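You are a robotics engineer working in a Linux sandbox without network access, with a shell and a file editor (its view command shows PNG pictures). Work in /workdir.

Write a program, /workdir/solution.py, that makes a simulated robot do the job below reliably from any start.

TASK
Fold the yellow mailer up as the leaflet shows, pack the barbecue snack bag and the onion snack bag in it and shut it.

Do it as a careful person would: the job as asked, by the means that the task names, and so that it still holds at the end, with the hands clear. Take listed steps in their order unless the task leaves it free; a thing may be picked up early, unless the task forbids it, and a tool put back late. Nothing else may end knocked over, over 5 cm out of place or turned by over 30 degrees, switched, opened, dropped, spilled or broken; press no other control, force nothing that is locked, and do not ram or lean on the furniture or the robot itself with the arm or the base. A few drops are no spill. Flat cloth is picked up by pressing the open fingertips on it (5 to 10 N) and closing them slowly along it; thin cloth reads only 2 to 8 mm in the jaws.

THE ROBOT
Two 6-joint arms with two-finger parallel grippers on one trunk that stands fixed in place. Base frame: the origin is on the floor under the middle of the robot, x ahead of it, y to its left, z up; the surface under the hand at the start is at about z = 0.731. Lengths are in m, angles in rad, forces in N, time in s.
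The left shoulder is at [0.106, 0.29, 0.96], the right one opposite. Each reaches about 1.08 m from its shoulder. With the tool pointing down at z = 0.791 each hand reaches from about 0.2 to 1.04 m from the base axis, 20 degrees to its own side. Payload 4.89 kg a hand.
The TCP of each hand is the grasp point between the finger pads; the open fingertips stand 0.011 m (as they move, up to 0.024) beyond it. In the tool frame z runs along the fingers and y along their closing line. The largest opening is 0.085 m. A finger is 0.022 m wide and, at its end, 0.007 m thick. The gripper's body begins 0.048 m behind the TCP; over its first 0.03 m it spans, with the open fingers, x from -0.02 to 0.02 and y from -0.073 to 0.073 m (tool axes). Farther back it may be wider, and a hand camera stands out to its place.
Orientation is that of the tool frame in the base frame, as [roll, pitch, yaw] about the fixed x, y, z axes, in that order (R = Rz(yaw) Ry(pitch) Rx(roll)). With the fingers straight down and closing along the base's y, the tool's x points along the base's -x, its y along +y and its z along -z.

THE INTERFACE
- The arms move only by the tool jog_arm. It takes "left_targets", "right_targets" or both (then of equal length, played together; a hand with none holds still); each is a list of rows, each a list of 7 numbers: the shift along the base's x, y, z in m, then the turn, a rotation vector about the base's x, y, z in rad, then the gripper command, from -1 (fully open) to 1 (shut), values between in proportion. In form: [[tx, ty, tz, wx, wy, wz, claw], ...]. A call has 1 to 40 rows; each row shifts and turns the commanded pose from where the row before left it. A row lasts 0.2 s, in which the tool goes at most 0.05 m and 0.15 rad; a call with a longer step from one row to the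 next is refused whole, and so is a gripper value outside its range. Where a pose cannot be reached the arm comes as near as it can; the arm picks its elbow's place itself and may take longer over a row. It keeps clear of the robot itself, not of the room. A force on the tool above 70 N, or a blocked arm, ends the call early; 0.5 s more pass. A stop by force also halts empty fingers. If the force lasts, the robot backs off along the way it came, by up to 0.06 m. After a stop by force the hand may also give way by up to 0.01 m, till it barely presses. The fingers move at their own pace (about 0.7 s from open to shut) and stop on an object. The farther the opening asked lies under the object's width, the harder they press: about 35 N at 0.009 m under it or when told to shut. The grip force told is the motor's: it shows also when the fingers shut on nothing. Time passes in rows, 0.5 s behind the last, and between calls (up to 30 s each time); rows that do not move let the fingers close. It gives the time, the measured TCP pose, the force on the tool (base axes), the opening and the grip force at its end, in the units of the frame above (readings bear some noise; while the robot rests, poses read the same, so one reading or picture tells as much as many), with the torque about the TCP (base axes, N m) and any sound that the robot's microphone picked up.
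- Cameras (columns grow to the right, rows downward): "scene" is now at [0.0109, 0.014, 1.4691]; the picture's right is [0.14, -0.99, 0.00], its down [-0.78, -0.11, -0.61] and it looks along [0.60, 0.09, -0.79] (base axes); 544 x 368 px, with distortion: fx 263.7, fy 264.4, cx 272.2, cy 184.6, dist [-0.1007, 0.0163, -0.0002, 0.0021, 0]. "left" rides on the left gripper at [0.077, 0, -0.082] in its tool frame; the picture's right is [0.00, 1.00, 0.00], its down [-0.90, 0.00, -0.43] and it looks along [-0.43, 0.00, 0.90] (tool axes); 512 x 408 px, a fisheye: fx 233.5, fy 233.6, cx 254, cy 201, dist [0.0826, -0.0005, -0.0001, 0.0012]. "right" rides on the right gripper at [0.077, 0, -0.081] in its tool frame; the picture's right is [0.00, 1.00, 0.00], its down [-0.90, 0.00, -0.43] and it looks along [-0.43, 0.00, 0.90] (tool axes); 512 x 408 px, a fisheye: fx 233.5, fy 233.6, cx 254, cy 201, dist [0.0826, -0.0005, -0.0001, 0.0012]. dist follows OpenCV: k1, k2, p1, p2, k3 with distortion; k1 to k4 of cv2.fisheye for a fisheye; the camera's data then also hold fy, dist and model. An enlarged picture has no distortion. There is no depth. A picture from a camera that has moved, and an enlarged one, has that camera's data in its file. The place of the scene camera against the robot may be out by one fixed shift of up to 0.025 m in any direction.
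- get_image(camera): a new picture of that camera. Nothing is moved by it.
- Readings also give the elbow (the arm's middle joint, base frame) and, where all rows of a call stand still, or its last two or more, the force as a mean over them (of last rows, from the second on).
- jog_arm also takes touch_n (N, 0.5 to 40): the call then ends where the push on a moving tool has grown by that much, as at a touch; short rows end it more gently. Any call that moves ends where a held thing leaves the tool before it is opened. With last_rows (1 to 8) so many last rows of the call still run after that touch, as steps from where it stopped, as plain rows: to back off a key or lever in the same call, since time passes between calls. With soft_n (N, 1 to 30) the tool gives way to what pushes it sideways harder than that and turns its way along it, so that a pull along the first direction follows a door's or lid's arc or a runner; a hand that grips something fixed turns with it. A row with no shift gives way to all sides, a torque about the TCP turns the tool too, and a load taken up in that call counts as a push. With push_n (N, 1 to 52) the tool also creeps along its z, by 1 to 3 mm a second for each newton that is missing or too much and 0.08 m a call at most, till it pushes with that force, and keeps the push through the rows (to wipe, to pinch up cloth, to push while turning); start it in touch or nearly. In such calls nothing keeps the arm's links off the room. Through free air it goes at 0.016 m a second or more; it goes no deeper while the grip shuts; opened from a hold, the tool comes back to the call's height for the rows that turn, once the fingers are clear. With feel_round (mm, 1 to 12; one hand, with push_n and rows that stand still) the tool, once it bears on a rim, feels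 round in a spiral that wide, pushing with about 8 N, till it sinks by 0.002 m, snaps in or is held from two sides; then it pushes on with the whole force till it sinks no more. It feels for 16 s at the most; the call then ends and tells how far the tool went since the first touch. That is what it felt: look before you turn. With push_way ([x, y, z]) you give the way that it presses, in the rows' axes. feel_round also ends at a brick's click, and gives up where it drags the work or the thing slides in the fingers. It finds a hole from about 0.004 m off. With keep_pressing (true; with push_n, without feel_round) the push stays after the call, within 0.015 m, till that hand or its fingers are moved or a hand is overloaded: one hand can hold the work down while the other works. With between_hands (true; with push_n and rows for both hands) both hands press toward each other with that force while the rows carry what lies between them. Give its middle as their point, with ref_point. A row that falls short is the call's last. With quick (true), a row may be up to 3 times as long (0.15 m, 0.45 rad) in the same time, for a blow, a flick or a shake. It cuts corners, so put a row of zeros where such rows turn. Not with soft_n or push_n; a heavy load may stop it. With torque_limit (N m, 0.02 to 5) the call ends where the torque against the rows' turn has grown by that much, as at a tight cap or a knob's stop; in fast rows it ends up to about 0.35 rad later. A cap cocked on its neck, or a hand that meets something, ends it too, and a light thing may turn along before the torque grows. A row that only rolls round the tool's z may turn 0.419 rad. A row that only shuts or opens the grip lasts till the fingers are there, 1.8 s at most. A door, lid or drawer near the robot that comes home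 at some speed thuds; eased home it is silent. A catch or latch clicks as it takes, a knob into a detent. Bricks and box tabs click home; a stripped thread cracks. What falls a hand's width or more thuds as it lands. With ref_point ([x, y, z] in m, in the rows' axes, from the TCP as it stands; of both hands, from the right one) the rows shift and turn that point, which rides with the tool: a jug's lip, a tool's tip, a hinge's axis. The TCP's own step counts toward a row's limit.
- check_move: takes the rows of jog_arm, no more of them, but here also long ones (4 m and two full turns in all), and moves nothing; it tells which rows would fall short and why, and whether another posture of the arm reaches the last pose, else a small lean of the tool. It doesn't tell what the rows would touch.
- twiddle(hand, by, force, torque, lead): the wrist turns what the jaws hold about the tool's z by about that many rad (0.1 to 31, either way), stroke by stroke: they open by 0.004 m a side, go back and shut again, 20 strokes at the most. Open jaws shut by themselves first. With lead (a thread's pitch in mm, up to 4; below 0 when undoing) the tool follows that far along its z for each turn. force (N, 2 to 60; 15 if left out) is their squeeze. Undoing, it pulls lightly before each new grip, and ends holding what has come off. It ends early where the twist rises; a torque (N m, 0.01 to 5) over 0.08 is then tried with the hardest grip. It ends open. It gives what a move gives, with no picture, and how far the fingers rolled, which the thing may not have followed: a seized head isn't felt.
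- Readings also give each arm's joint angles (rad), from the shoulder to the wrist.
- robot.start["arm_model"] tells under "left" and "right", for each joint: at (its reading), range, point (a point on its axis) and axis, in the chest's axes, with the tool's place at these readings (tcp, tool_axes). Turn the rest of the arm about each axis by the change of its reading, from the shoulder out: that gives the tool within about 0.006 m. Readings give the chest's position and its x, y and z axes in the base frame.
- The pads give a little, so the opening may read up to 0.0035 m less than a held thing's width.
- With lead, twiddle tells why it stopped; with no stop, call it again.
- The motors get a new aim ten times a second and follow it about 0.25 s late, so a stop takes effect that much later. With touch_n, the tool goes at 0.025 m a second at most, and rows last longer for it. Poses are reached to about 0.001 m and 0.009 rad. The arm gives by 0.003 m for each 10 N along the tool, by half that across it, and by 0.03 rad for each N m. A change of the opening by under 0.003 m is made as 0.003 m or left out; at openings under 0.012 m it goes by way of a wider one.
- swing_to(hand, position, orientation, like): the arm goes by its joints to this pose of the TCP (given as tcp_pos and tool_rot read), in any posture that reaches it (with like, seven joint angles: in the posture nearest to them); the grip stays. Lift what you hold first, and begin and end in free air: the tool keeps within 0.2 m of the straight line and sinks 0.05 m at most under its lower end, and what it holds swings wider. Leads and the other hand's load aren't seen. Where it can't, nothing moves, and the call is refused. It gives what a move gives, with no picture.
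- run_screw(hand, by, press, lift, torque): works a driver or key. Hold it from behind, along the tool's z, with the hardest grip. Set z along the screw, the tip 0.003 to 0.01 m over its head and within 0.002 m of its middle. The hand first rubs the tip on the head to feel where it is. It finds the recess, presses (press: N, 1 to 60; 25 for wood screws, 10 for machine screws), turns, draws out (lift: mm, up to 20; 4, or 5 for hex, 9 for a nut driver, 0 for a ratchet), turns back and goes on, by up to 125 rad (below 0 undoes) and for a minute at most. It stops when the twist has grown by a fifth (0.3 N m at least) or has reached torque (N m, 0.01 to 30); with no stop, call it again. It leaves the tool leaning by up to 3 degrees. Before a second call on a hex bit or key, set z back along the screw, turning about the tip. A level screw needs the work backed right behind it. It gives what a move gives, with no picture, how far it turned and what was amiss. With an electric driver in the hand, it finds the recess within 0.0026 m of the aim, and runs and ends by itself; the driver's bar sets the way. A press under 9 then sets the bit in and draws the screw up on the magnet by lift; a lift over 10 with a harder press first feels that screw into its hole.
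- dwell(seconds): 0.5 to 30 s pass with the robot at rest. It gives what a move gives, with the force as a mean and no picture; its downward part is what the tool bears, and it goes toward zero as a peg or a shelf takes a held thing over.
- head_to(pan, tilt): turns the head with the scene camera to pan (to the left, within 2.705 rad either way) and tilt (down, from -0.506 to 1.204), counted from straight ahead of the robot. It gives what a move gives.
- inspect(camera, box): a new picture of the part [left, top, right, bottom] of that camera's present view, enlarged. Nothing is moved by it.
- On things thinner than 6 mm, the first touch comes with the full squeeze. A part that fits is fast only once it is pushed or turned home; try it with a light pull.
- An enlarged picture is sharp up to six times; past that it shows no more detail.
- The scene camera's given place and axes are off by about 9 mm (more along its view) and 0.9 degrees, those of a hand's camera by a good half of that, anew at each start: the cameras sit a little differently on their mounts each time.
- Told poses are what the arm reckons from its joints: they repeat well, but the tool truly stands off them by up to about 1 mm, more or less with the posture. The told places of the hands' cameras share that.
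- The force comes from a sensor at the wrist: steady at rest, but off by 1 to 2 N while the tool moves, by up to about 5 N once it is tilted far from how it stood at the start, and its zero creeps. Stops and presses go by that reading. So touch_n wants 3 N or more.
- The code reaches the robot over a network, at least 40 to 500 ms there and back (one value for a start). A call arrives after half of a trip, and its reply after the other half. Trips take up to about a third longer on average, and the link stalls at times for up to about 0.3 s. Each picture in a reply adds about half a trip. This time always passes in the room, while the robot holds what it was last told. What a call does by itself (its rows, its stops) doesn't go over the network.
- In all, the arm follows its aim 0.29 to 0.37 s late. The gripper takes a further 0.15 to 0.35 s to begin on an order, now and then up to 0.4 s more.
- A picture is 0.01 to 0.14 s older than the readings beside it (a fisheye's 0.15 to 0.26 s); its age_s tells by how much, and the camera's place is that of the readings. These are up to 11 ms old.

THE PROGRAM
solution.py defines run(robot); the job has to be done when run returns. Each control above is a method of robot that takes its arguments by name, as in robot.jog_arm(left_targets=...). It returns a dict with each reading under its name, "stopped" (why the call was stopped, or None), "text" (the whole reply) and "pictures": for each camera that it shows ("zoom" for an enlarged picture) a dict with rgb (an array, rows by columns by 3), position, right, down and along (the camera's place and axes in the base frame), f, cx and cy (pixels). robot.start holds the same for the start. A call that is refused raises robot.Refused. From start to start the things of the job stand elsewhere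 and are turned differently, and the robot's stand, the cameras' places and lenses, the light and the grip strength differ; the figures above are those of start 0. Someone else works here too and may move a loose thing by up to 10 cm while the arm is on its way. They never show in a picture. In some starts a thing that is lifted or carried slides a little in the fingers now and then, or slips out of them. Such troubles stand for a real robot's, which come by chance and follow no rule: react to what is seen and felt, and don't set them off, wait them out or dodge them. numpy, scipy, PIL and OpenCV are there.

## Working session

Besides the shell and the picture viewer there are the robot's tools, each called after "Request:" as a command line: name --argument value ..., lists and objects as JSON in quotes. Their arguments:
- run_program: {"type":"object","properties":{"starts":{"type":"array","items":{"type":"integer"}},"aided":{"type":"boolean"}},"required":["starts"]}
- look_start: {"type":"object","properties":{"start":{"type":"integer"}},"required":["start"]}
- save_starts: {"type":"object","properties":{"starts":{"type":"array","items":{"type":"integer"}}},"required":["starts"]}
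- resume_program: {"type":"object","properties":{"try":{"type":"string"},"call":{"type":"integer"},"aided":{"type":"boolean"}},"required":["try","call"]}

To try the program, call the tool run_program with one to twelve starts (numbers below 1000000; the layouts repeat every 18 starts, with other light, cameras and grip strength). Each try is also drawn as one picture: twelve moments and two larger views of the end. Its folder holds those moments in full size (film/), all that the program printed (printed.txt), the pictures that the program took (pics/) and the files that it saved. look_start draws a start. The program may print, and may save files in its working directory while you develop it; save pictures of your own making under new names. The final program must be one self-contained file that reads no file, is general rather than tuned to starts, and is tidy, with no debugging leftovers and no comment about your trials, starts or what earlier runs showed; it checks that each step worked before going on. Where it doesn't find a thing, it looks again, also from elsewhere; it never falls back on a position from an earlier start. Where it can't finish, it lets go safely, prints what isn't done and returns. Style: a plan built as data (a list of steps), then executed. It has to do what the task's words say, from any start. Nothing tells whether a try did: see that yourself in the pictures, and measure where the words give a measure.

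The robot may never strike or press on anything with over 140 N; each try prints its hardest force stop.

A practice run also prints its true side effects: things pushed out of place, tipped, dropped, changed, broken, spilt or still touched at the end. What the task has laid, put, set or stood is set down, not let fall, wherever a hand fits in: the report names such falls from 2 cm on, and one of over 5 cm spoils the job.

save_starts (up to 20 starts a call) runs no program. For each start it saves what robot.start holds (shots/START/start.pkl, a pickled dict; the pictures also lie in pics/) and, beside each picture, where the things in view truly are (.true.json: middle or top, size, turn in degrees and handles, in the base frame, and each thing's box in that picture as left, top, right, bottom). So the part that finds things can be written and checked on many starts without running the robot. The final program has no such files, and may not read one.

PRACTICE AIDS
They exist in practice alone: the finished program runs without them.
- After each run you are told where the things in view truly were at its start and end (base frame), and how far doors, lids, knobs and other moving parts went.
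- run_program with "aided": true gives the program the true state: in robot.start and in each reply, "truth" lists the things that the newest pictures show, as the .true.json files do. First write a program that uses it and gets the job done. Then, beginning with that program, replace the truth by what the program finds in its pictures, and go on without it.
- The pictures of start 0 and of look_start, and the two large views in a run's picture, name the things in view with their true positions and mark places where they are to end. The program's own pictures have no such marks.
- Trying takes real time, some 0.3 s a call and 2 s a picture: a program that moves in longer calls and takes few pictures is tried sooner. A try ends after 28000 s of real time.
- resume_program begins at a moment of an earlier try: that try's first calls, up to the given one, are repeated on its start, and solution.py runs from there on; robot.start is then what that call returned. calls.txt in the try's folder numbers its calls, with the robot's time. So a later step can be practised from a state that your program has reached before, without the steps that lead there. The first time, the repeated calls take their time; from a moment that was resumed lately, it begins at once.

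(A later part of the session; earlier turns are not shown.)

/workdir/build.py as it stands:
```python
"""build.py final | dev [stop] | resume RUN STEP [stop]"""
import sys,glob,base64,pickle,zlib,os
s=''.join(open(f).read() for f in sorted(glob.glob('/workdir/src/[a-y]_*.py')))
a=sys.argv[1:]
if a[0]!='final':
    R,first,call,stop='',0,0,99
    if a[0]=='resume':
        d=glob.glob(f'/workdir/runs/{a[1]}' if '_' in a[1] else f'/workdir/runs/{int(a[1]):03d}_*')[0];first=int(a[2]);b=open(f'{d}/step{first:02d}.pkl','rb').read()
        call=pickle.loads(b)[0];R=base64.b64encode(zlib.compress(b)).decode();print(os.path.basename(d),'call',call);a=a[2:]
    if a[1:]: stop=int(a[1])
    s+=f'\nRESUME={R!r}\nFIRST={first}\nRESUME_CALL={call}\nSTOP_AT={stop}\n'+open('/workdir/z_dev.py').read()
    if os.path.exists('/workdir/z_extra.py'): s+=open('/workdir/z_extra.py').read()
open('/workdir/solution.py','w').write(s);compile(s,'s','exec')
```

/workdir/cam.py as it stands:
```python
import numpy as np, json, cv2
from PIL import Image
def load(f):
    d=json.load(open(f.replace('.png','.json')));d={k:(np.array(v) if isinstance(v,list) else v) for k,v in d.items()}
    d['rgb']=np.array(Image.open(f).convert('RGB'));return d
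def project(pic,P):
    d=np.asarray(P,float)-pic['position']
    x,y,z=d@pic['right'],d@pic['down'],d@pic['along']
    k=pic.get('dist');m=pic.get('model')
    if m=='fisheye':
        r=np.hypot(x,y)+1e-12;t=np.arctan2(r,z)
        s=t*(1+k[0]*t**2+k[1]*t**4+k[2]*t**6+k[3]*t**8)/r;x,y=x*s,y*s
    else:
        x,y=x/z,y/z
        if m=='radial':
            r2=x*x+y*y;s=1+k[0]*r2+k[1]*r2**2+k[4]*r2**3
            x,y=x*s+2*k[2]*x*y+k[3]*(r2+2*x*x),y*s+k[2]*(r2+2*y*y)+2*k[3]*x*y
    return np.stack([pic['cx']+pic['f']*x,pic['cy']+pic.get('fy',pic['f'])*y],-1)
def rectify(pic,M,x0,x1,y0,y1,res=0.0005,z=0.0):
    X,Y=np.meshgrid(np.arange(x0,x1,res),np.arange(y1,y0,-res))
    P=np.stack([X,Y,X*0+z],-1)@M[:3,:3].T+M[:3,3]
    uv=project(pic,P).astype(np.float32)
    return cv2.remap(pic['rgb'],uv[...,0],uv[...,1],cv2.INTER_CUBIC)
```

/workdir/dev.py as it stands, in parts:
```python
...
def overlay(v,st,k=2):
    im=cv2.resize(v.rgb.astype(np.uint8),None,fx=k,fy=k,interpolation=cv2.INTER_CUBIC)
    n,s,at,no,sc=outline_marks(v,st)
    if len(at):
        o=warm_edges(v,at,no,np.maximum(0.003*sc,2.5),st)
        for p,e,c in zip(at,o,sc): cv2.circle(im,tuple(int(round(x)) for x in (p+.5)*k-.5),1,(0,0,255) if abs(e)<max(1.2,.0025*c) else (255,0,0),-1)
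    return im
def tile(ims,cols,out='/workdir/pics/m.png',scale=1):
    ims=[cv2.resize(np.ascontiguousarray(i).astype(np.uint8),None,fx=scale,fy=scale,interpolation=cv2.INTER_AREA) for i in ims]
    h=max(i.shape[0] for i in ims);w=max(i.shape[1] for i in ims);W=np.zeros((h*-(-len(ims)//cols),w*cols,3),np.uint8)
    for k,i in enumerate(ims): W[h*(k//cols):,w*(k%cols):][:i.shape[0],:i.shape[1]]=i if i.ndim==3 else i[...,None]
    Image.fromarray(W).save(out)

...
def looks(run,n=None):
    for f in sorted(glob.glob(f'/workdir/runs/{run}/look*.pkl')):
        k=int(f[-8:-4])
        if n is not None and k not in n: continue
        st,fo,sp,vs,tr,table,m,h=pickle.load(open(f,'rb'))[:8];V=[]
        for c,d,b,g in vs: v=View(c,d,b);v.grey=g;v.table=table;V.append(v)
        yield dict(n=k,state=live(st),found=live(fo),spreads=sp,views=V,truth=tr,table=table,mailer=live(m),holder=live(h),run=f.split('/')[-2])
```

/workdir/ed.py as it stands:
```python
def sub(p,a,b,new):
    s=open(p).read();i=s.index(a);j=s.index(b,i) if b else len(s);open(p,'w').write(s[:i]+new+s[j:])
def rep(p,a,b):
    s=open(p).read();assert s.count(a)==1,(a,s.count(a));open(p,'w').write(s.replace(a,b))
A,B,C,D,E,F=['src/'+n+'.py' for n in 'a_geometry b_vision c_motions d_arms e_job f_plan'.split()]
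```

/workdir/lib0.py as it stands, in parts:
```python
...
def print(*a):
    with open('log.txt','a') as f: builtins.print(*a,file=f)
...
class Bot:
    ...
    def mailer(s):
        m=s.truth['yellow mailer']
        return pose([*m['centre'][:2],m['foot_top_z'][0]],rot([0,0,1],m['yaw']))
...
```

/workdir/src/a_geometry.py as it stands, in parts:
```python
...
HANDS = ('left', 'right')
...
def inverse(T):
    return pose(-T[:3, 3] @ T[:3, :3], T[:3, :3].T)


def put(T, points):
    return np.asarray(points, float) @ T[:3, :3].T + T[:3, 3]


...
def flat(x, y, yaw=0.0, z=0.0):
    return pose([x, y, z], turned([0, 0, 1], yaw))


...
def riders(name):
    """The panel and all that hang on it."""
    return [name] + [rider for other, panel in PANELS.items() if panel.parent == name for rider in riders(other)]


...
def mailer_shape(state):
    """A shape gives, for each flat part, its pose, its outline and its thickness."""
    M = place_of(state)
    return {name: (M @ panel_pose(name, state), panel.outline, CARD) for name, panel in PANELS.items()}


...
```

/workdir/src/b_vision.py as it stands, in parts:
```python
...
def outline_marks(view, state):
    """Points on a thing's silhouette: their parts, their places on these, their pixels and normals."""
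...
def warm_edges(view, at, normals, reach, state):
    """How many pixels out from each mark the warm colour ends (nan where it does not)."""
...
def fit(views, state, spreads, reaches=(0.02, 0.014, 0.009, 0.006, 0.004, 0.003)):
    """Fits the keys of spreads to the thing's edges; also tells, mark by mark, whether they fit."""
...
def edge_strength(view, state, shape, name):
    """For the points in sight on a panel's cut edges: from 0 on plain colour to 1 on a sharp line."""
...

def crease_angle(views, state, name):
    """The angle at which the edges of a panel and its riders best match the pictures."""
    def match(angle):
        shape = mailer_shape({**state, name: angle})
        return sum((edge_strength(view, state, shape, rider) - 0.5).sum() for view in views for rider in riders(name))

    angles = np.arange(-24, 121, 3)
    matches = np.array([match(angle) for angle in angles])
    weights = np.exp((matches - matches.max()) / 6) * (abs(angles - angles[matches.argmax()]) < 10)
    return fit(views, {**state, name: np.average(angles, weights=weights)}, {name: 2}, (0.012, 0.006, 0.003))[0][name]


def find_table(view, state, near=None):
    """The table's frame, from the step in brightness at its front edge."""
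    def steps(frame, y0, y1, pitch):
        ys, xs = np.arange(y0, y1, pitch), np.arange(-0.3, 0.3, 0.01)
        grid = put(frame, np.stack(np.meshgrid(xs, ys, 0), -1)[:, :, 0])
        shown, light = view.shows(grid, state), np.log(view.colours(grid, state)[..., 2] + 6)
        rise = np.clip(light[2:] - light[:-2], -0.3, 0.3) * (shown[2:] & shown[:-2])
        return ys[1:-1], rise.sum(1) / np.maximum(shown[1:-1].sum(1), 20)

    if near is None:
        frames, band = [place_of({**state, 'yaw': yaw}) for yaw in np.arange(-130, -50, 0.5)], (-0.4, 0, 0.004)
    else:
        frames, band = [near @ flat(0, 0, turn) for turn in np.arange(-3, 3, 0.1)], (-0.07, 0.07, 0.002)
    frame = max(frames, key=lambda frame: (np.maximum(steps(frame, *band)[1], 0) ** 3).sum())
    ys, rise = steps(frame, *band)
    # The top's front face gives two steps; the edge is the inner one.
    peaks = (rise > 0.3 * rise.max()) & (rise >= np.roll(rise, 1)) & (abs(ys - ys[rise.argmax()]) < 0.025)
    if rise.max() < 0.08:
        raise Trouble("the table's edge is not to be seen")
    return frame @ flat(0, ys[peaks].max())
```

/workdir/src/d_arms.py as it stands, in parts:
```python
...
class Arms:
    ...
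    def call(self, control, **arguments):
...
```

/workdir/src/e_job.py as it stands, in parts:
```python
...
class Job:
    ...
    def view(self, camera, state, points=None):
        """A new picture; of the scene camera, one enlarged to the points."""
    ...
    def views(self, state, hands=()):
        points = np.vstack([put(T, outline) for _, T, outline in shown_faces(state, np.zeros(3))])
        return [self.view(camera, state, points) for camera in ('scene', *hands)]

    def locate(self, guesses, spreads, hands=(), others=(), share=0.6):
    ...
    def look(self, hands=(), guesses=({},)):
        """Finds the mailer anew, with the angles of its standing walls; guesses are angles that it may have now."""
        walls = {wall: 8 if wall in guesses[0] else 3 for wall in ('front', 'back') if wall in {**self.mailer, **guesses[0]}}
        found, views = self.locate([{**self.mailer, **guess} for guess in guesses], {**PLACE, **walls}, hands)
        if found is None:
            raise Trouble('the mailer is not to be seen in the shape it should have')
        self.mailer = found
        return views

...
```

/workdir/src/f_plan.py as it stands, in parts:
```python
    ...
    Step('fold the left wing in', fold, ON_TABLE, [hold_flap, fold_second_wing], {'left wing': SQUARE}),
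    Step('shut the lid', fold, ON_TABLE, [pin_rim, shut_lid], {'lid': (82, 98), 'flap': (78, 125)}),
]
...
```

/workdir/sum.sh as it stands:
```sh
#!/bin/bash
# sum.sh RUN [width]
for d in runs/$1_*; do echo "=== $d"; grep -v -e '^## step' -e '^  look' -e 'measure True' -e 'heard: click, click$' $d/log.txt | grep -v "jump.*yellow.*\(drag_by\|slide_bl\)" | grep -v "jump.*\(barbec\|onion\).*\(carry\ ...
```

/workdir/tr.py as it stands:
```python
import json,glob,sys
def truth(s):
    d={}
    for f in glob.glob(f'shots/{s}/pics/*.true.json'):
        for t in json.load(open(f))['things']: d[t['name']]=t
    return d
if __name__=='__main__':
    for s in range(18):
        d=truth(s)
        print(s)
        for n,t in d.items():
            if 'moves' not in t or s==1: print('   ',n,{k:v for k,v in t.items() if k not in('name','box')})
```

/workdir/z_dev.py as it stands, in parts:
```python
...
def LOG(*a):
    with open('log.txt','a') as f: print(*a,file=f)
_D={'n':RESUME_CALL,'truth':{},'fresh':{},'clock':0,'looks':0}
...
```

View /workdir/pics/m.png

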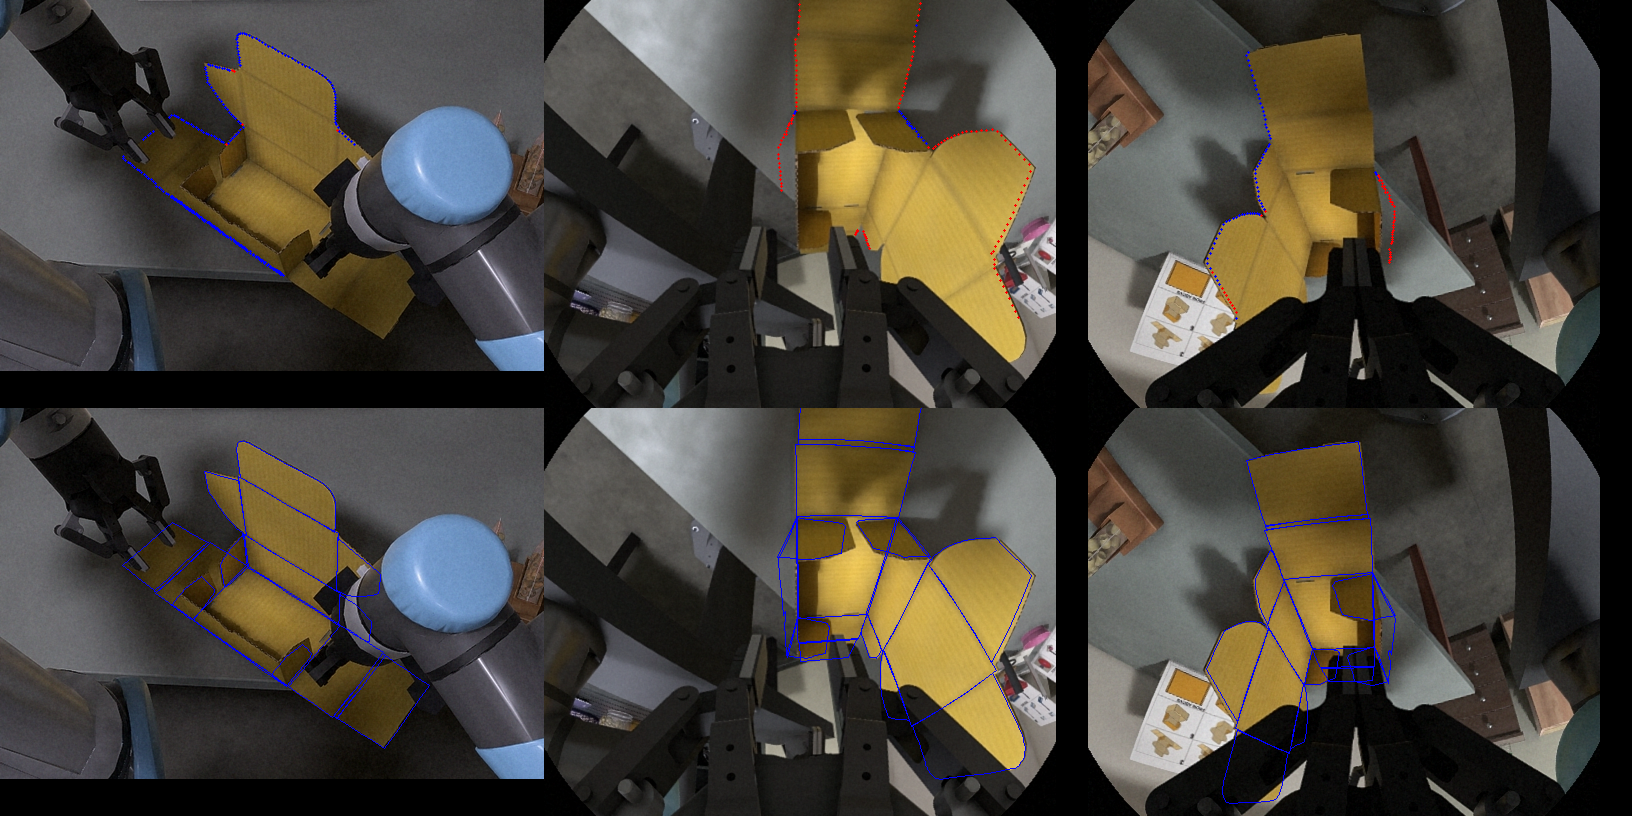

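```bash
cd /workdir && python3 - <<'EOF'
exec(open('ed.py').read())
sub(B,"def crease_angle","def find_table",'''def misfits(view, state):
    """How many marks on a thing's silhouette have no edge near them."""
    _, _, at, normals, scale = outline_marks(view, state)
    return np.isnan(warm_edges(view, at, normals, np.maximum(0.004 * scale, 2.5), state)).sum() if len(at) else 0


def crease_angle(views, state, name):
    """The angle at which the silhouette, and the cut edges of a panel and its riders, best match the pictures."""
    # The lid stops at the rim, and there it hides all its cut edges.
    angles, edged = (np.arange(-24, 91, 3), []) if name == 'lid' else (np.arange(-24, 121, 3), riders(name))

    def match(trial):
        shape = mailer_shape(trial)
        return sum(sum((edge_strength(view, state, shape, panel) - 0.5).sum() for panel in edged)
                   - 0.6 * misfits(view, trial) for view in views)

    matches = np.array([match({**state, name: angle}) for angle in angles])
    weights = np.exp((matches - matches.max()) / 6) * (abs(angles - angles[matches.argmax()]) < 10)
    return fit(views, {**state, name: np.average(angles, weights=weights)}, {name: 2}, (0.012, 0.006, 0.003))[0][name]


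''')
rep(E,"""        walls = {wall: 8 if wall in guesses[0] else 3 for wall in ('front', 'back') if wall in {**self.mailer, **guesses[0]}}
""","""        seen = ('front', 'back') if hands == HANDS else ('back',)
        walls = {wall: 8 if wall in guesses[0] else 3 for wall in seen if wall in {**self.mailer, **guesses[0]}}
""")
rep(E,"""        return [self.view(camera, state, points) for camera in ('scene', *hands)]
""","""        if hands:
            self.arms.call('dwell', seconds=0.5)
        return [self.view(camera, state, points) for camera in ('scene', *hands)]
""")
rep(F,"{'lid': (82, 98), 'flap': (78, 125)}","{'lid': (83, 97), 'flap': (60, 120)}")
s=open('z_dev.py').read()
s+='''    T=_D['truth'];m=T.get('yellow mailer')
    if m and job.mailer:
        M=inverse(flat(*m['centre'][:2],job.mailer['yaw'],job.mailer['z']))
        LOG('BAGS',*[(n[:3],(1000*put(M,T[n]['centre'])).round(),round((T[n]['yaw']-m['yaw']+90)%180-90),T[n].get('tilt')) for n in('barbecue snack bag','onion snack bag') if n in T])
'''
open('z_dev.py','w').write(s)
EOF
grep -n "dwell\|def call\|class " dry2.py | head; python3 build.py dev
```

```text
7:class Fake:
```

```bash
cd /workdir && sed -i "s/'flap': (60, 120)/'flap': (78, 125)/" src/f_plan.py && python3 build.py dev
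```

```text
(no output)
```

Request:
run_program --starts '[0,3]' --aided true

```text
start 0: the program ran to its end; ended at 747 s after 332 calls; force stops 0; side effects: order barbecue was dropped, not set down; picture: runs/049_start0/film.png
truly, at the start (base frame, m): yellow mailer middle [0.519, 0.26, 0.732], turned -25.0 degrees; barbecue snack bag middle [0.618, -0.052, 0.798], turned 11.0 degrees; yellow mailer inside top [0.521, 0.264, 0.733], turned -25.0 degrees; onion snack bag middle [0.605, 0.013, 0.798], turned 11.0 degrees; yellow mailer left back ear middle [0.459, 0.388, 0.732], turned to 0.0 degrees (shut 90.0, open 0.0); yellow mailer left lid wing middle [0.502, 0.471, 0.732], turned to 0.0 degrees (shut 90.0, open 0.0); yellow mailer back wall middle [0.558, 0.344, 0.732], turned to -0.0 degrees (shut 90.0, open 0.0); yellow mailer lid middle [0.597, 0.426, 0.732], turned to 0.0 degrees (shut 90.0, open 0.0); yellow mailer left outer wall middle [0.409, 0.312, 0.732], turned to -0.0 degrees (shut 90.0, open 0.0); yellow mailer left wall top middle [0.374, 0.328, 0.732], turned to -0.0 degrees (shut 90.0, open 0.0); yellow mailer left inner wall middle [0.34, 0.344, 0.732], turned to -0.0 degrees (shut 90.0, open 0.0); yellow mailer tuck flap middle [0.634, 0.505, 0.732], turned to -0.0 degrees (shut 90.0, open 0.0); yellow mailer right lid wing middle [0.692, 0.382, 0.732], turned to 0.0 degrees (shut 90.0, open 0.0); yellow mailer right back ear middle [0.656, 0.296, 0.732], turned to 0.0 degrees (shut 90.0, open 0.0); yellow mailer left front ear middle [0.383, 0.224, 0.732], turned to -0.0 degrees (shut 90.0, open 0.0); wooden bag holder middle [0.611, -0.02, 0.755], turned 11.0 degrees
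truly, at the end (base frame, m): yellow mailer middle [0.503, 0.244, 0.732], turned -118.0 degrees; barbecue snack bag middle [0.555, 0.115, 0.744], turned 49.0 degrees; yellow mailer inside top [0.506, 0.242, 0.733], turned -118.0 degrees; onion snack bag middle [0.605, 0.013, 0.798], turned 11.0 degrees; yellow mailer right lid wing middle [0.504, 0.125, 0.86], turned to 0.2 degrees (shut 90.0, open 0.0); wooden bag holder middle [0.611, -0.02, 0.755], turned 11.0 degrees; yellow mailer left wall top middle [0.542, 0.318, 0.804], turned to 90.1 degrees (shut 90.0, open 0.0); yellow mailer left lid wing middle [0.602, 0.31, 0.86], turned to 0.0 degrees (shut 90.0, open 0.0); yellow mailer left front ear middle [0.514, 0.333, 0.767], turned to 89.5 degrees (shut 90.0, open 0.0); yellow mailer left outer wall middle [0.543, 0.32, 0.769], turned to 89.6 degrees (shut 90.0, open 0.0); yellow mailer left inner wall middle [0.54, 0.316, 0.769], turned to 89.3 degrees (shut 90.0, open 0.0); yellow mailer tuck flap middle [0.553, 0.218, 0.947], turned to 0.9 degrees (shut 90.0, open 0.0); yellow mailer right wall top middle [0.464, 0.17, 0.804], turned to 88.7 degrees (shut 90.0, open 0.0); bag spout middle [0.735, -0.199, 0.764], turned -86.0 degrees; yellow mailer front wall middle [0.453, 0.27, 0.768], turned to 89.3 degrees (shut 90.0, open 0.0); yellow mailer right outer wall middle [0.463, 0.168, 0.769], turned to 89.6 degrees (shut 90.0, open 0.0)
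truly, parts that move: yellow mailer left back ear turns from 90 (shut) to 0 (open) degrees: 0 at the start, -14.4 to 154.5 on the way, 89.5 at the end; yellow mailer left lid wing turns from 90 (shut) to 0 (open) degrees: 0 at the start, -0.1 to 0.3 on the way, 0 at the end; yellow mailer back wall turns from 90 (shut) to 0 (open) degrees: -0 at the start, -0 to 147.6 on the way, 89.5 at the end; yellow mailer lid turns from 90 (shut) to 0 (open) degrees: 0 at the start, 0 to 13 on the way, 0.3 at the end; yellow mailer left outer wall turns from 90 (shut) to 0 (open) degrees: -0 at the start, -0 to 90.3 on the way, 89.6 at the end; yellow mailer left wall top turns from 90 (shut) to 0 (open) degrees: -0 at the start, -0 to 104 on the way, 90.1 at the end; yellow mailer left inner wall turns from 90 (shut) to 0 (open) degrees: -0 at the start, -0 to 104.6 on the way, 89.3 at the end; yellow mailer tuck flap turns from 90 (shut) to 0 (open) degrees: -0 at the start, -0 to 4.9 on the way, 0.9 at the end
pack the barbecue snack bag: the right hand cannot reach there
pack the barbecue snack bag: the fingers have not got the bag
pack the barbecue snack bag: the fingers have not got the bag
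pack the barbecue snack bag: the fingers have not got the bag
Not done: pack the barbecue snack bag; pack the onion snack bag; fold the right wing in; fold the tuck flap over; fold the left wing in; shut the lid

start 3: the program ran to its end; ended at 490 s after 248 calls; force stops 0; side effects: none; picture: runs/049_start3/film.png
truly, at the start (base frame, m): yellow mailer middle [0.744, -0.02, 0.722], turned -153.0 degrees; barbecue snack bag middle [0.598, -0.313, 0.788], turned -88.0 degrees; yellow mailer inside top [0.746, -0.024, 0.723], turned -153.0 degrees; onion snack bag middle [0.664, -0.31, 0.788], turned -88.0 degrees; yellow mailer front wall middle [0.702, 0.061, 0.722], turned to 0.0 degrees (shut 90.0, open 0.0); yellow mailer right front ear middle [0.607, 0.011, 0.722], turned to -0.0 degrees (shut 90.0, open 0.0); wooden bag holder middle [0.631, -0.312, 0.745], turned -88.0 degrees; yellow mailer left front ear middle [0.8, 0.11, 0.722], turned to -0.0 degrees (shut 90.0, open 0.0); yellow mailer right outer wall middle [0.636, -0.076, 0.722], turned to -0.0 degrees (shut 90.0, open 0.0); yellow mailer right wall top middle [0.601, -0.093, 0.722], turned to 0.0 degrees (shut 90.0, open 0.0); yellow mailer left outer wall middle [0.853, 0.035, 0.722], turned to -0.0 degrees (shut 90.0, open 0.0); yellow mailer right inner wall middle [0.568, -0.11, 0.722], turned to 0.0 degrees (shut 90.0, open 0.0); bag spout middle [0.777, -0.511, 0.754], turned -103.0 degrees; yellow mailer right lid wing middle [0.734, -0.231, 0.722], turned to 0.0 degrees (shut 90.0, open 0.0); yellow mailer left wall top middle [0.887, 0.053, 0.722], turned to 0.0 degrees (shut 90.0, open 0.0); yellow mailer right back ear middle [0.689, -0.15, 0.722],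 turned to 0.0 degrees (shut 90.0, open 0.0)
truly, at the end (base frame, m): yellow mailer middle [0.703, 0.228, 0.722], turned -86.0 degrees; barbecue snack bag middle [0.598, -0.313, 0.788], turned -88.0 degrees; yellow mailer inside top [0.706, 0.228, 0.723], turned -86.0 degrees; onion snack bag middle [0.664, -0.31, 0.788], turned -88.0 degrees; yellow mailer left lid wing middle [0.763, 0.337, 0.849], turned to 0.3 degrees (shut 90.0, open 0.0); wooden bag holder middle [0.631, -0.312, 0.745], turned -88.0 degrees; yellow mailer left inner wall middle [0.69, 0.426, 0.723], turned to 0.4 degrees (shut 90.0, open 0.0); yellow mailer tuck flap middle [0.776, 0.232, 0.936], turned to 1.0 degrees (shut 90.0, open 0.0); yellow mailer left wall top middle [0.693, 0.388, 0.722], turned to 0.4 degrees (shut 90.0, open 0.0); yellow mailer left back ear middle [0.732, 0.313, 0.759], turned to 90.0 degrees (shut 90.0, open 0.0); yellow mailer lid middle [0.77, 0.232, 0.849], turned to 1.2 degrees (shut 90.0, open 0.0); yellow mailer left outer wall middle [0.695, 0.35, 0.722], turned to 0.0 degrees (shut 90.0, open 0.0); yellow mailer left front ear middle [0.664, 0.312, 0.758], turned to 84.1 degrees (shut 90.0, open 0.0); yellow mailer back wall middle [0.762, 0.232, 0.758], turned to 84.3 degrees (shut 90.0, open 0.0); bag spout middle [0.777, -0.511, 0.754], turned -103.0 degrees; yellow mailer front wall middle [0.645, 0.224, 0.758], turned to 87.1 degrees (shut 90.0, open 0.0)
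truly, parts that move: yellow mailer front wall turns from 90 (shut) to 0 (open) degrees: 0 at the start, 0 to 150.8 on the way, 87.1 at the end; yellow mailer right front ear turns from 90 (shut) to 0 (open) degrees: -0 at the start, -28.3 to -0 on the way, -13.3 at the end; yellow mailer left front ear turns from 90 (shut) to 0 (open) degrees: -0 at the start, -28.3 to 144.1 on the way, 84.1 at the end; yellow mailer right outer wall turns from 90 (shut) to 0 (open) degrees: -0 at the start, -5.7 to 4.7 on the way, 0.1 at the end; yellow mailer right wall top turns from 90 (shut) to 0 (open) degrees: 0 at the start, 0 to 0.3 on the way, 0.3 at the end; yellow mailer left outer wall turns from 90 (shut) to 0 (open) degrees: -0 at the start, -0.8 to 0.4 on the way, 0 at the end; yellow mailer right inner wall turns from 90 (shut) to 0 (open) degrees: 0 at the start, 0 to 0 on the way, 0 at the end; yellow mailer right lid wing turns from 90 (shut) to 0 (open) degrees: 0 at the start, -0.1 to 0 on the way, -0.1 at the end
raise the back wall: the card has not come to its angle
fold the right front ear in: the mailer is not to be seen in the shape it should have
fold the right front ear in: the mailer is not to be seen in the shape it should have
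fold the right front ear in: the mailer is not to be seen in the shape it should have
fold the right front ear in: the mailer is not to be seen in the shape it should have
Not done: fold the right front ear in; fold the right back ear in; roll the right side wall in and lock it; roll the left side wall in and lock it; pack the barbecue snack bag; pack the onion snack bag; fold the right wing in; fold the tuck flap over; fold the left wing in; shut the lid
```

```bash
cd /workdir && ./sum.sh 049
```

```text
=== runs/049_start0
     jump 197 yellow [0.003 0.    0.017] to [0.461, 0.332, 0.75] -100.0 8 ['perform', 'fold_and_lock', 'fold', 'act']
     jump 200 yellow [-0.002 -0.002 -0.016] to [0.459, 0.331, 0.733] -100.0 0 ['perform', 'fold_and_lock', 'fold', 'act']
     jump 228 yellow [ 0.    -0.002  0.012] to [0.461, 0.329, 0.744] -101.0 8 ['perform', 'fold_and_lock', 'fold', 'act']
     jump 270 yellow [0.008 0.109 0.   ] to [0.511, 0.355, 0.732] -126.0 0 ['perform', 'pack', 'lay_in_box', 'carry']
     jump 278 yellow [0.032 0.085 0.   ] to [0.543, 0.44, 0.732] -133.0 0 ['perform', 'pack', 'lay_in_box', 'carry']
TROUBLE 281 the right hand cannot reach there ['pack', 'lay_in_box', 'carry', 'go']
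     jump 282 barbec [ 0.063 -0.074 -0.153] to [0.525, 0.248, 0.744] 23.0 90 ['run', 'run', 'attempt', 'let_go']
     > 282 F [1.0, 1.5] w 0.036 0.0511 heard: thud
     jump 289 barbec [ 0.03  -0.132  0.   ] to [0.555, 0.116, 0.744] 49.0 90 ['perform', 'perform', 'bring', 'drag_by_wall']
TROUBLE 303 the fingers have not got the bag ['pack', 'take_from_holder', 'grip_gently']
TROUBLE 315 the fingers have not got the bag ['pack', 'take_from_holder', 'grip_gently']
TROUBLE 327 the fingers have not got the bag ['pack', 'take_from_holder', 'grip_gently']
END t=746 back=90 front=89 LbackE=90 LfrontE=90 Linner=89 Louter=90 Ltop=90 RbackE=90 RfrontE=90 Rinner=91 Router=90 Rtop=89
BAGS ('bar', array([ 90., 106.,  13.]), -13, 90) ('oni', array([158., 197.,  67.]), -51, 0)
=== runs/049_start3
     jump 89 yellow [-0.029  0.005  0.074] to [0.699, 0.217, 0.799] 135.0 40 ['perform', 'perform', 'fold', 'act']
     > 89 F [1.8, 1.9] w 0.0508 0.0 stopped in row 8 (left hand): the held thing left the tool; the commanded pose is now the measured one
     jump 91 yellow [ 0.031 -0.007 -0.077] to [0.726, 0.211, 0.726] 142.0 2 ['perform', 'perform', 'fold', 'act']
  measure False back=0/-0.0
TROUBLE 99 the card has not come to its angle ['fold']
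  measure False back=0/None
TROUBLE 190 the mailer is not to be seen in the shape it should have ['fold', 'act', 'look']
  measure False RfrontE=-12/None
TROUBLE 207 the mailer is not to be seen in the shape it should have ['fold', 'act', 'look']
  measure False RfrontE=-12/None
TROUBLE 224 the mailer is not to be seen in the shape it should have ['fold', 'act', 'look']
  measure False RfrontE=-12/None
TROUBLE 241 the mailer is not to be seen in the shape it should have ['fold', 'act', 'look']
END t=489 back=84 front=87 LbackE=90 LfrontE=84 RbackE=-7 RfrontE=-13
BAGS ('bar', array([ 534., -136.,   67.]), -2, 0) ('oni', array([535., -69.,  67.]), -2, 0)
  look 190 t=398 mailer LOST 0/185 moved 0.0 err 0.8 -1.7 0.1 yaw 0.1 back=88
  look 207 t=425 mailer LOST 0/186 moved 0.0 err 0.8 -1.1 0.1 yaw 0.1 back=87
  look 224 t=451 mailer LOST 0/189 moved 0.0 err 0.3 -1.4 0.1 yaw 0.1 back=87
  look 241 t=477 mailer LOST 0/189 moved 0.0 err 0.2 -1.2 0.1 yaw -0.7 back=86
```

```bash
cd /workdir && cat > t6.py <<'EOF'
exec(open('dev.py').read())
for r in('049_start3','049_start0'):
  for c in('scene','left','right'):
    print(r,c,np.round([v.grey for L in looks(r) for v in L['views'] if v.camera==c],2))
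L=next(looks('049_start3',[190]));ims=[overlay(L['views'][0],L['state'],1)]
for L in looks('049_start3',range(78,115)):
    print(L['n']);ims.append(overlay(L['views'][0],L['found'],1))
tile(ims[:6],3)
EOF
python3 t6.py; sed -n 14,36p runs/049_start3/log.txt | cut -c1-200
```

```text
049_start3 scene [0.11 0.14 0.12 0.13 0.12 0.13 0.12 0.12 0.11 0.13 0.11 0.11 0.11 0.11 0.12 0.11 0.11 0.11 0.11 0.11 0.12 0.13 0.12 0.17 0.13 0.12 0.12 0.11 0.12 0.12 0.98 0.12 0.12 0.98 0.12 0.12 0.98 0.12 0.12
 0.98]
049_start3 left [-0.01 -0.03 -0.04 -0.02  0.   -0.03 -0.04 -0.04 -0.04]
049_start3 right [ 0.01 -0.01 -0.01 -0.01  0.74  0.   -0.01 -0.01 -0.01]
049_start0 scene [-0.13 -0.12 -0.11 -0.1  -0.11 -0.11 -0.11 -0.11 -0.11 -0.12 -0.12 -0.11 -0.12 -0.12 -0.12 -0.11 -0.07 -0.03 -0.12  0.06 -0.07 -0.1  -0.06 -0.12 -0.11 -0.12 -0.12 -0.03 -0.11 -0.11 -0.11 -0.12 -0.11
 -0.08 -0.08 -0.09 -0.12 -0.13 -0.11 -0.13 -0.12 -0.12 -0.12 -0.11 -0.13 -0.13 -0.13]
049_start0 left [ 0.01  0.01  0.08 -0.    0.93 -0.   -0.    0.01]
049_start0 right [ 0.02  0.    0.21  0.06  0.01  0.01  0.03  0.01 -0.    0.   -0.   -0.   -0.   -0.  ]
80
82
87
99
105
107
113
  look 70 t=129 mailer  236/236 263/268 283/284 moved 6.2 err -0.3 0.2 0.1 yaw -0.0 front=90 | front=88 LfrontE=-13 RfrontE=-13
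  measure True front=90/88.5 LfrontE=-12/-12.9 RfrontE=-13/-12.9
## step 2 raise the back wall call 71 t=139
  look 73 t=143 mailer  303/303 moved 1.5 err 0.5 -0.7 0.1 yaw 0.1 
     jump 76 yellow [0.066 0.198 0.   ] to [0.728, 0.211, 0.722] 142.0 0 ['perform', 'perform', 'bring', 'drag_by_wall']
  look 80 t=161 mailer  238/239 moved 1.1 err 1.8 -0.2 0.1 yaw -0.7 
  look 82 t=164 mailer  234/235 moved 0.5 err 2.1 -0.2 0.1 yaw -0.8 
  look 87 t=171 mailer  178/208 moved 3.2 err 4.7 1.5 -1.9 yaw -0.9 
     jump 89 yellow [-0.029  0.005  0.074] to [0.699, 0.217, 0.799] 135.0 40 ['perform', 'perform', 'fold', 'act']
     > 89 F [1.8, 1.9] w 0.0508 0.0 stopped in row 8 (left hand): the held thing left the tool; the commanded pose is now the measured one
     jump 91 yellow [ 0.031 -0.007 -0.077] to [0.726, 0.211, 0.726] 142.0 2 ['perform', 'perform', 'fold', 'act']
  look 99 t=202 mailer  207/208 224/224 219/228 moved 7.1 err 1.3 -0.4 0.1 yaw -0.3 front=84 back=0 | front=84 LfrontE=-13 RfrontE=-13
  measure False back=0/-0.0
TROUBLE 99 the card has not come to its angle ['fold']
  look 105 t=212 mailer  235/235 242/243 197/197 moved 0.7 err 1.0 -0.7 0.1 yaw -0.2 front=84 back=-0 | front=84 LfrontE=-13 RfrontE=-13
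  measure False back=0/None
## step 2 raise the back wall call 105 t=212
  look 107 t=219 mailer  233/233 moved 0.7 err 0.7 -0.6 0.1 yaw -0.4 back=1
  look 113 t=228 mailer  186/206 moved 5.4 err 5.2 -0.0 -1.9 yaw 0.0 back=-3
  look 125 t=259 mailer  204/219 146/177 177/203 moved 3.7 err 0.9 -0.6 0.1 yaw 0.2 front=82 back=85 | back=84 front=82 LfrontE=-13 RbackE=-7 RfrontE=-13
  measure True back=85/83.8
## step 3 fold the left front ear in call 126 t=267
  look 128 t=271 mailer  241/255 moved 0.7 err 0.6 -1.1 0.1 yaw 0.2 back=85
```

View /workdir/pics/m.png

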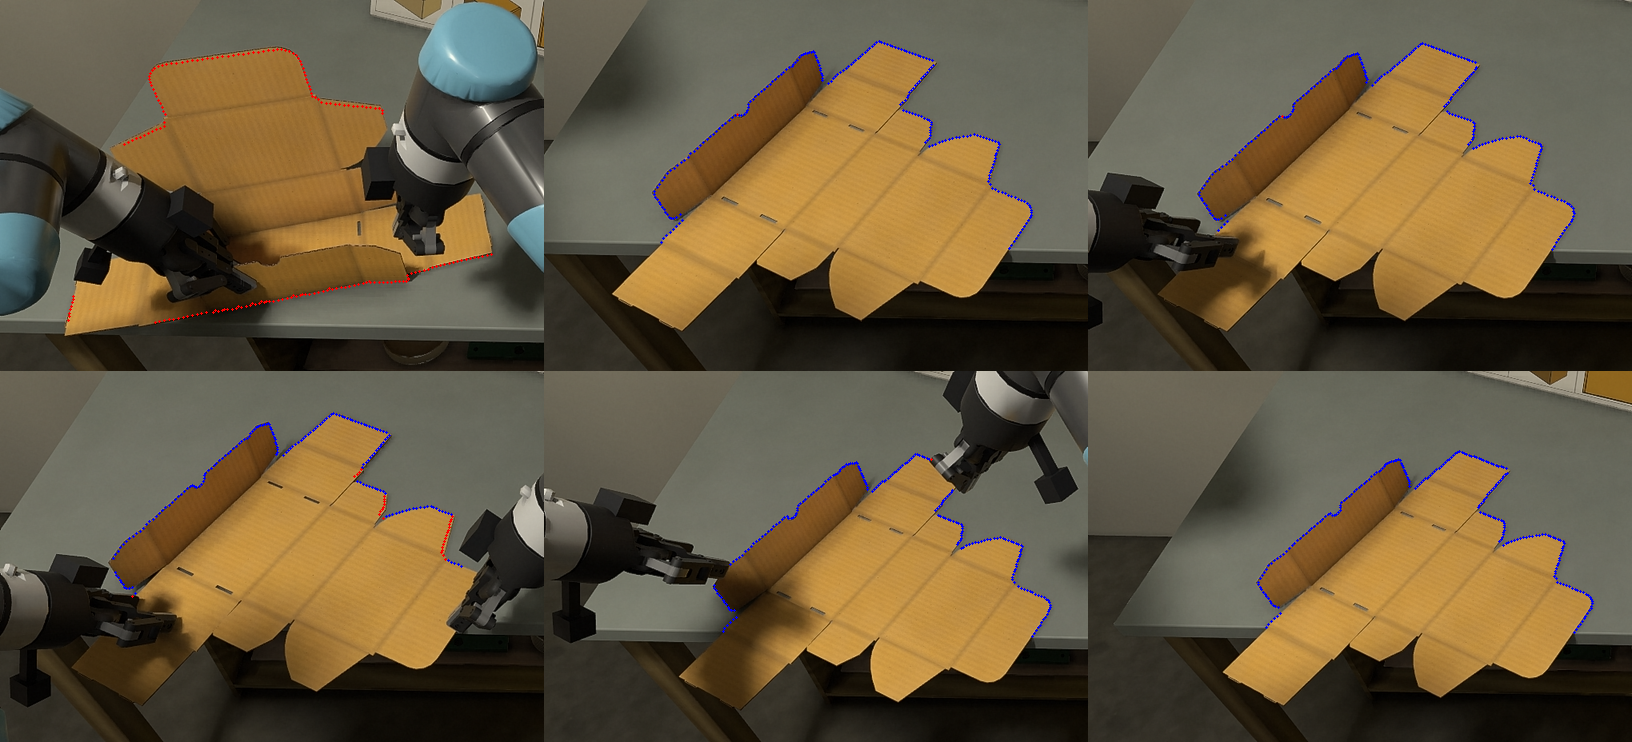

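```bash
cd /workdir && grep -n "look 2[89]\|look 30" runs/049_start0/log.txt | cut -c1-100; cat > t6.py <<'EOF'
exec(open('dev.py').read())
ims=[]
for L in looks('046_start17',[263,270,290]): ims+=[v.rgb for v in L['views']]
for L in list(looks('049_start0',range(283,300)))[1:]: ims+=[v.rgb for v in L['views']]
tile(ims[:9],3)
EOF
python3 t6.py
```

```text
75:  look 281 t=651 mailer  167/197 332/353 moved 105.7 err -0.4 0.3 0.2 yaw 0.6 back=89 | back=89 f
80:  look 286 t=666 mailer  311/325 moved 1.7 err -0.3 -1.2 0.2 yaw 0.7 back=90
83:  look 293 t=682 mailer  309/318 moved 2.2 err 0.6 -0.7 0.2 yaw 0.4 back=90
84:  look 297 t=687 holder  144/186 178/187 moved 0.8 err 1.9 1.3 0.2 yaw -0.4 ('lean', 1)=-1
87:  look 309 t=708 holder  145/187 189/202 moved 0.1 err 1.9 1.4 0.2 yaw -0.4 ('lean', 1)=-1
```

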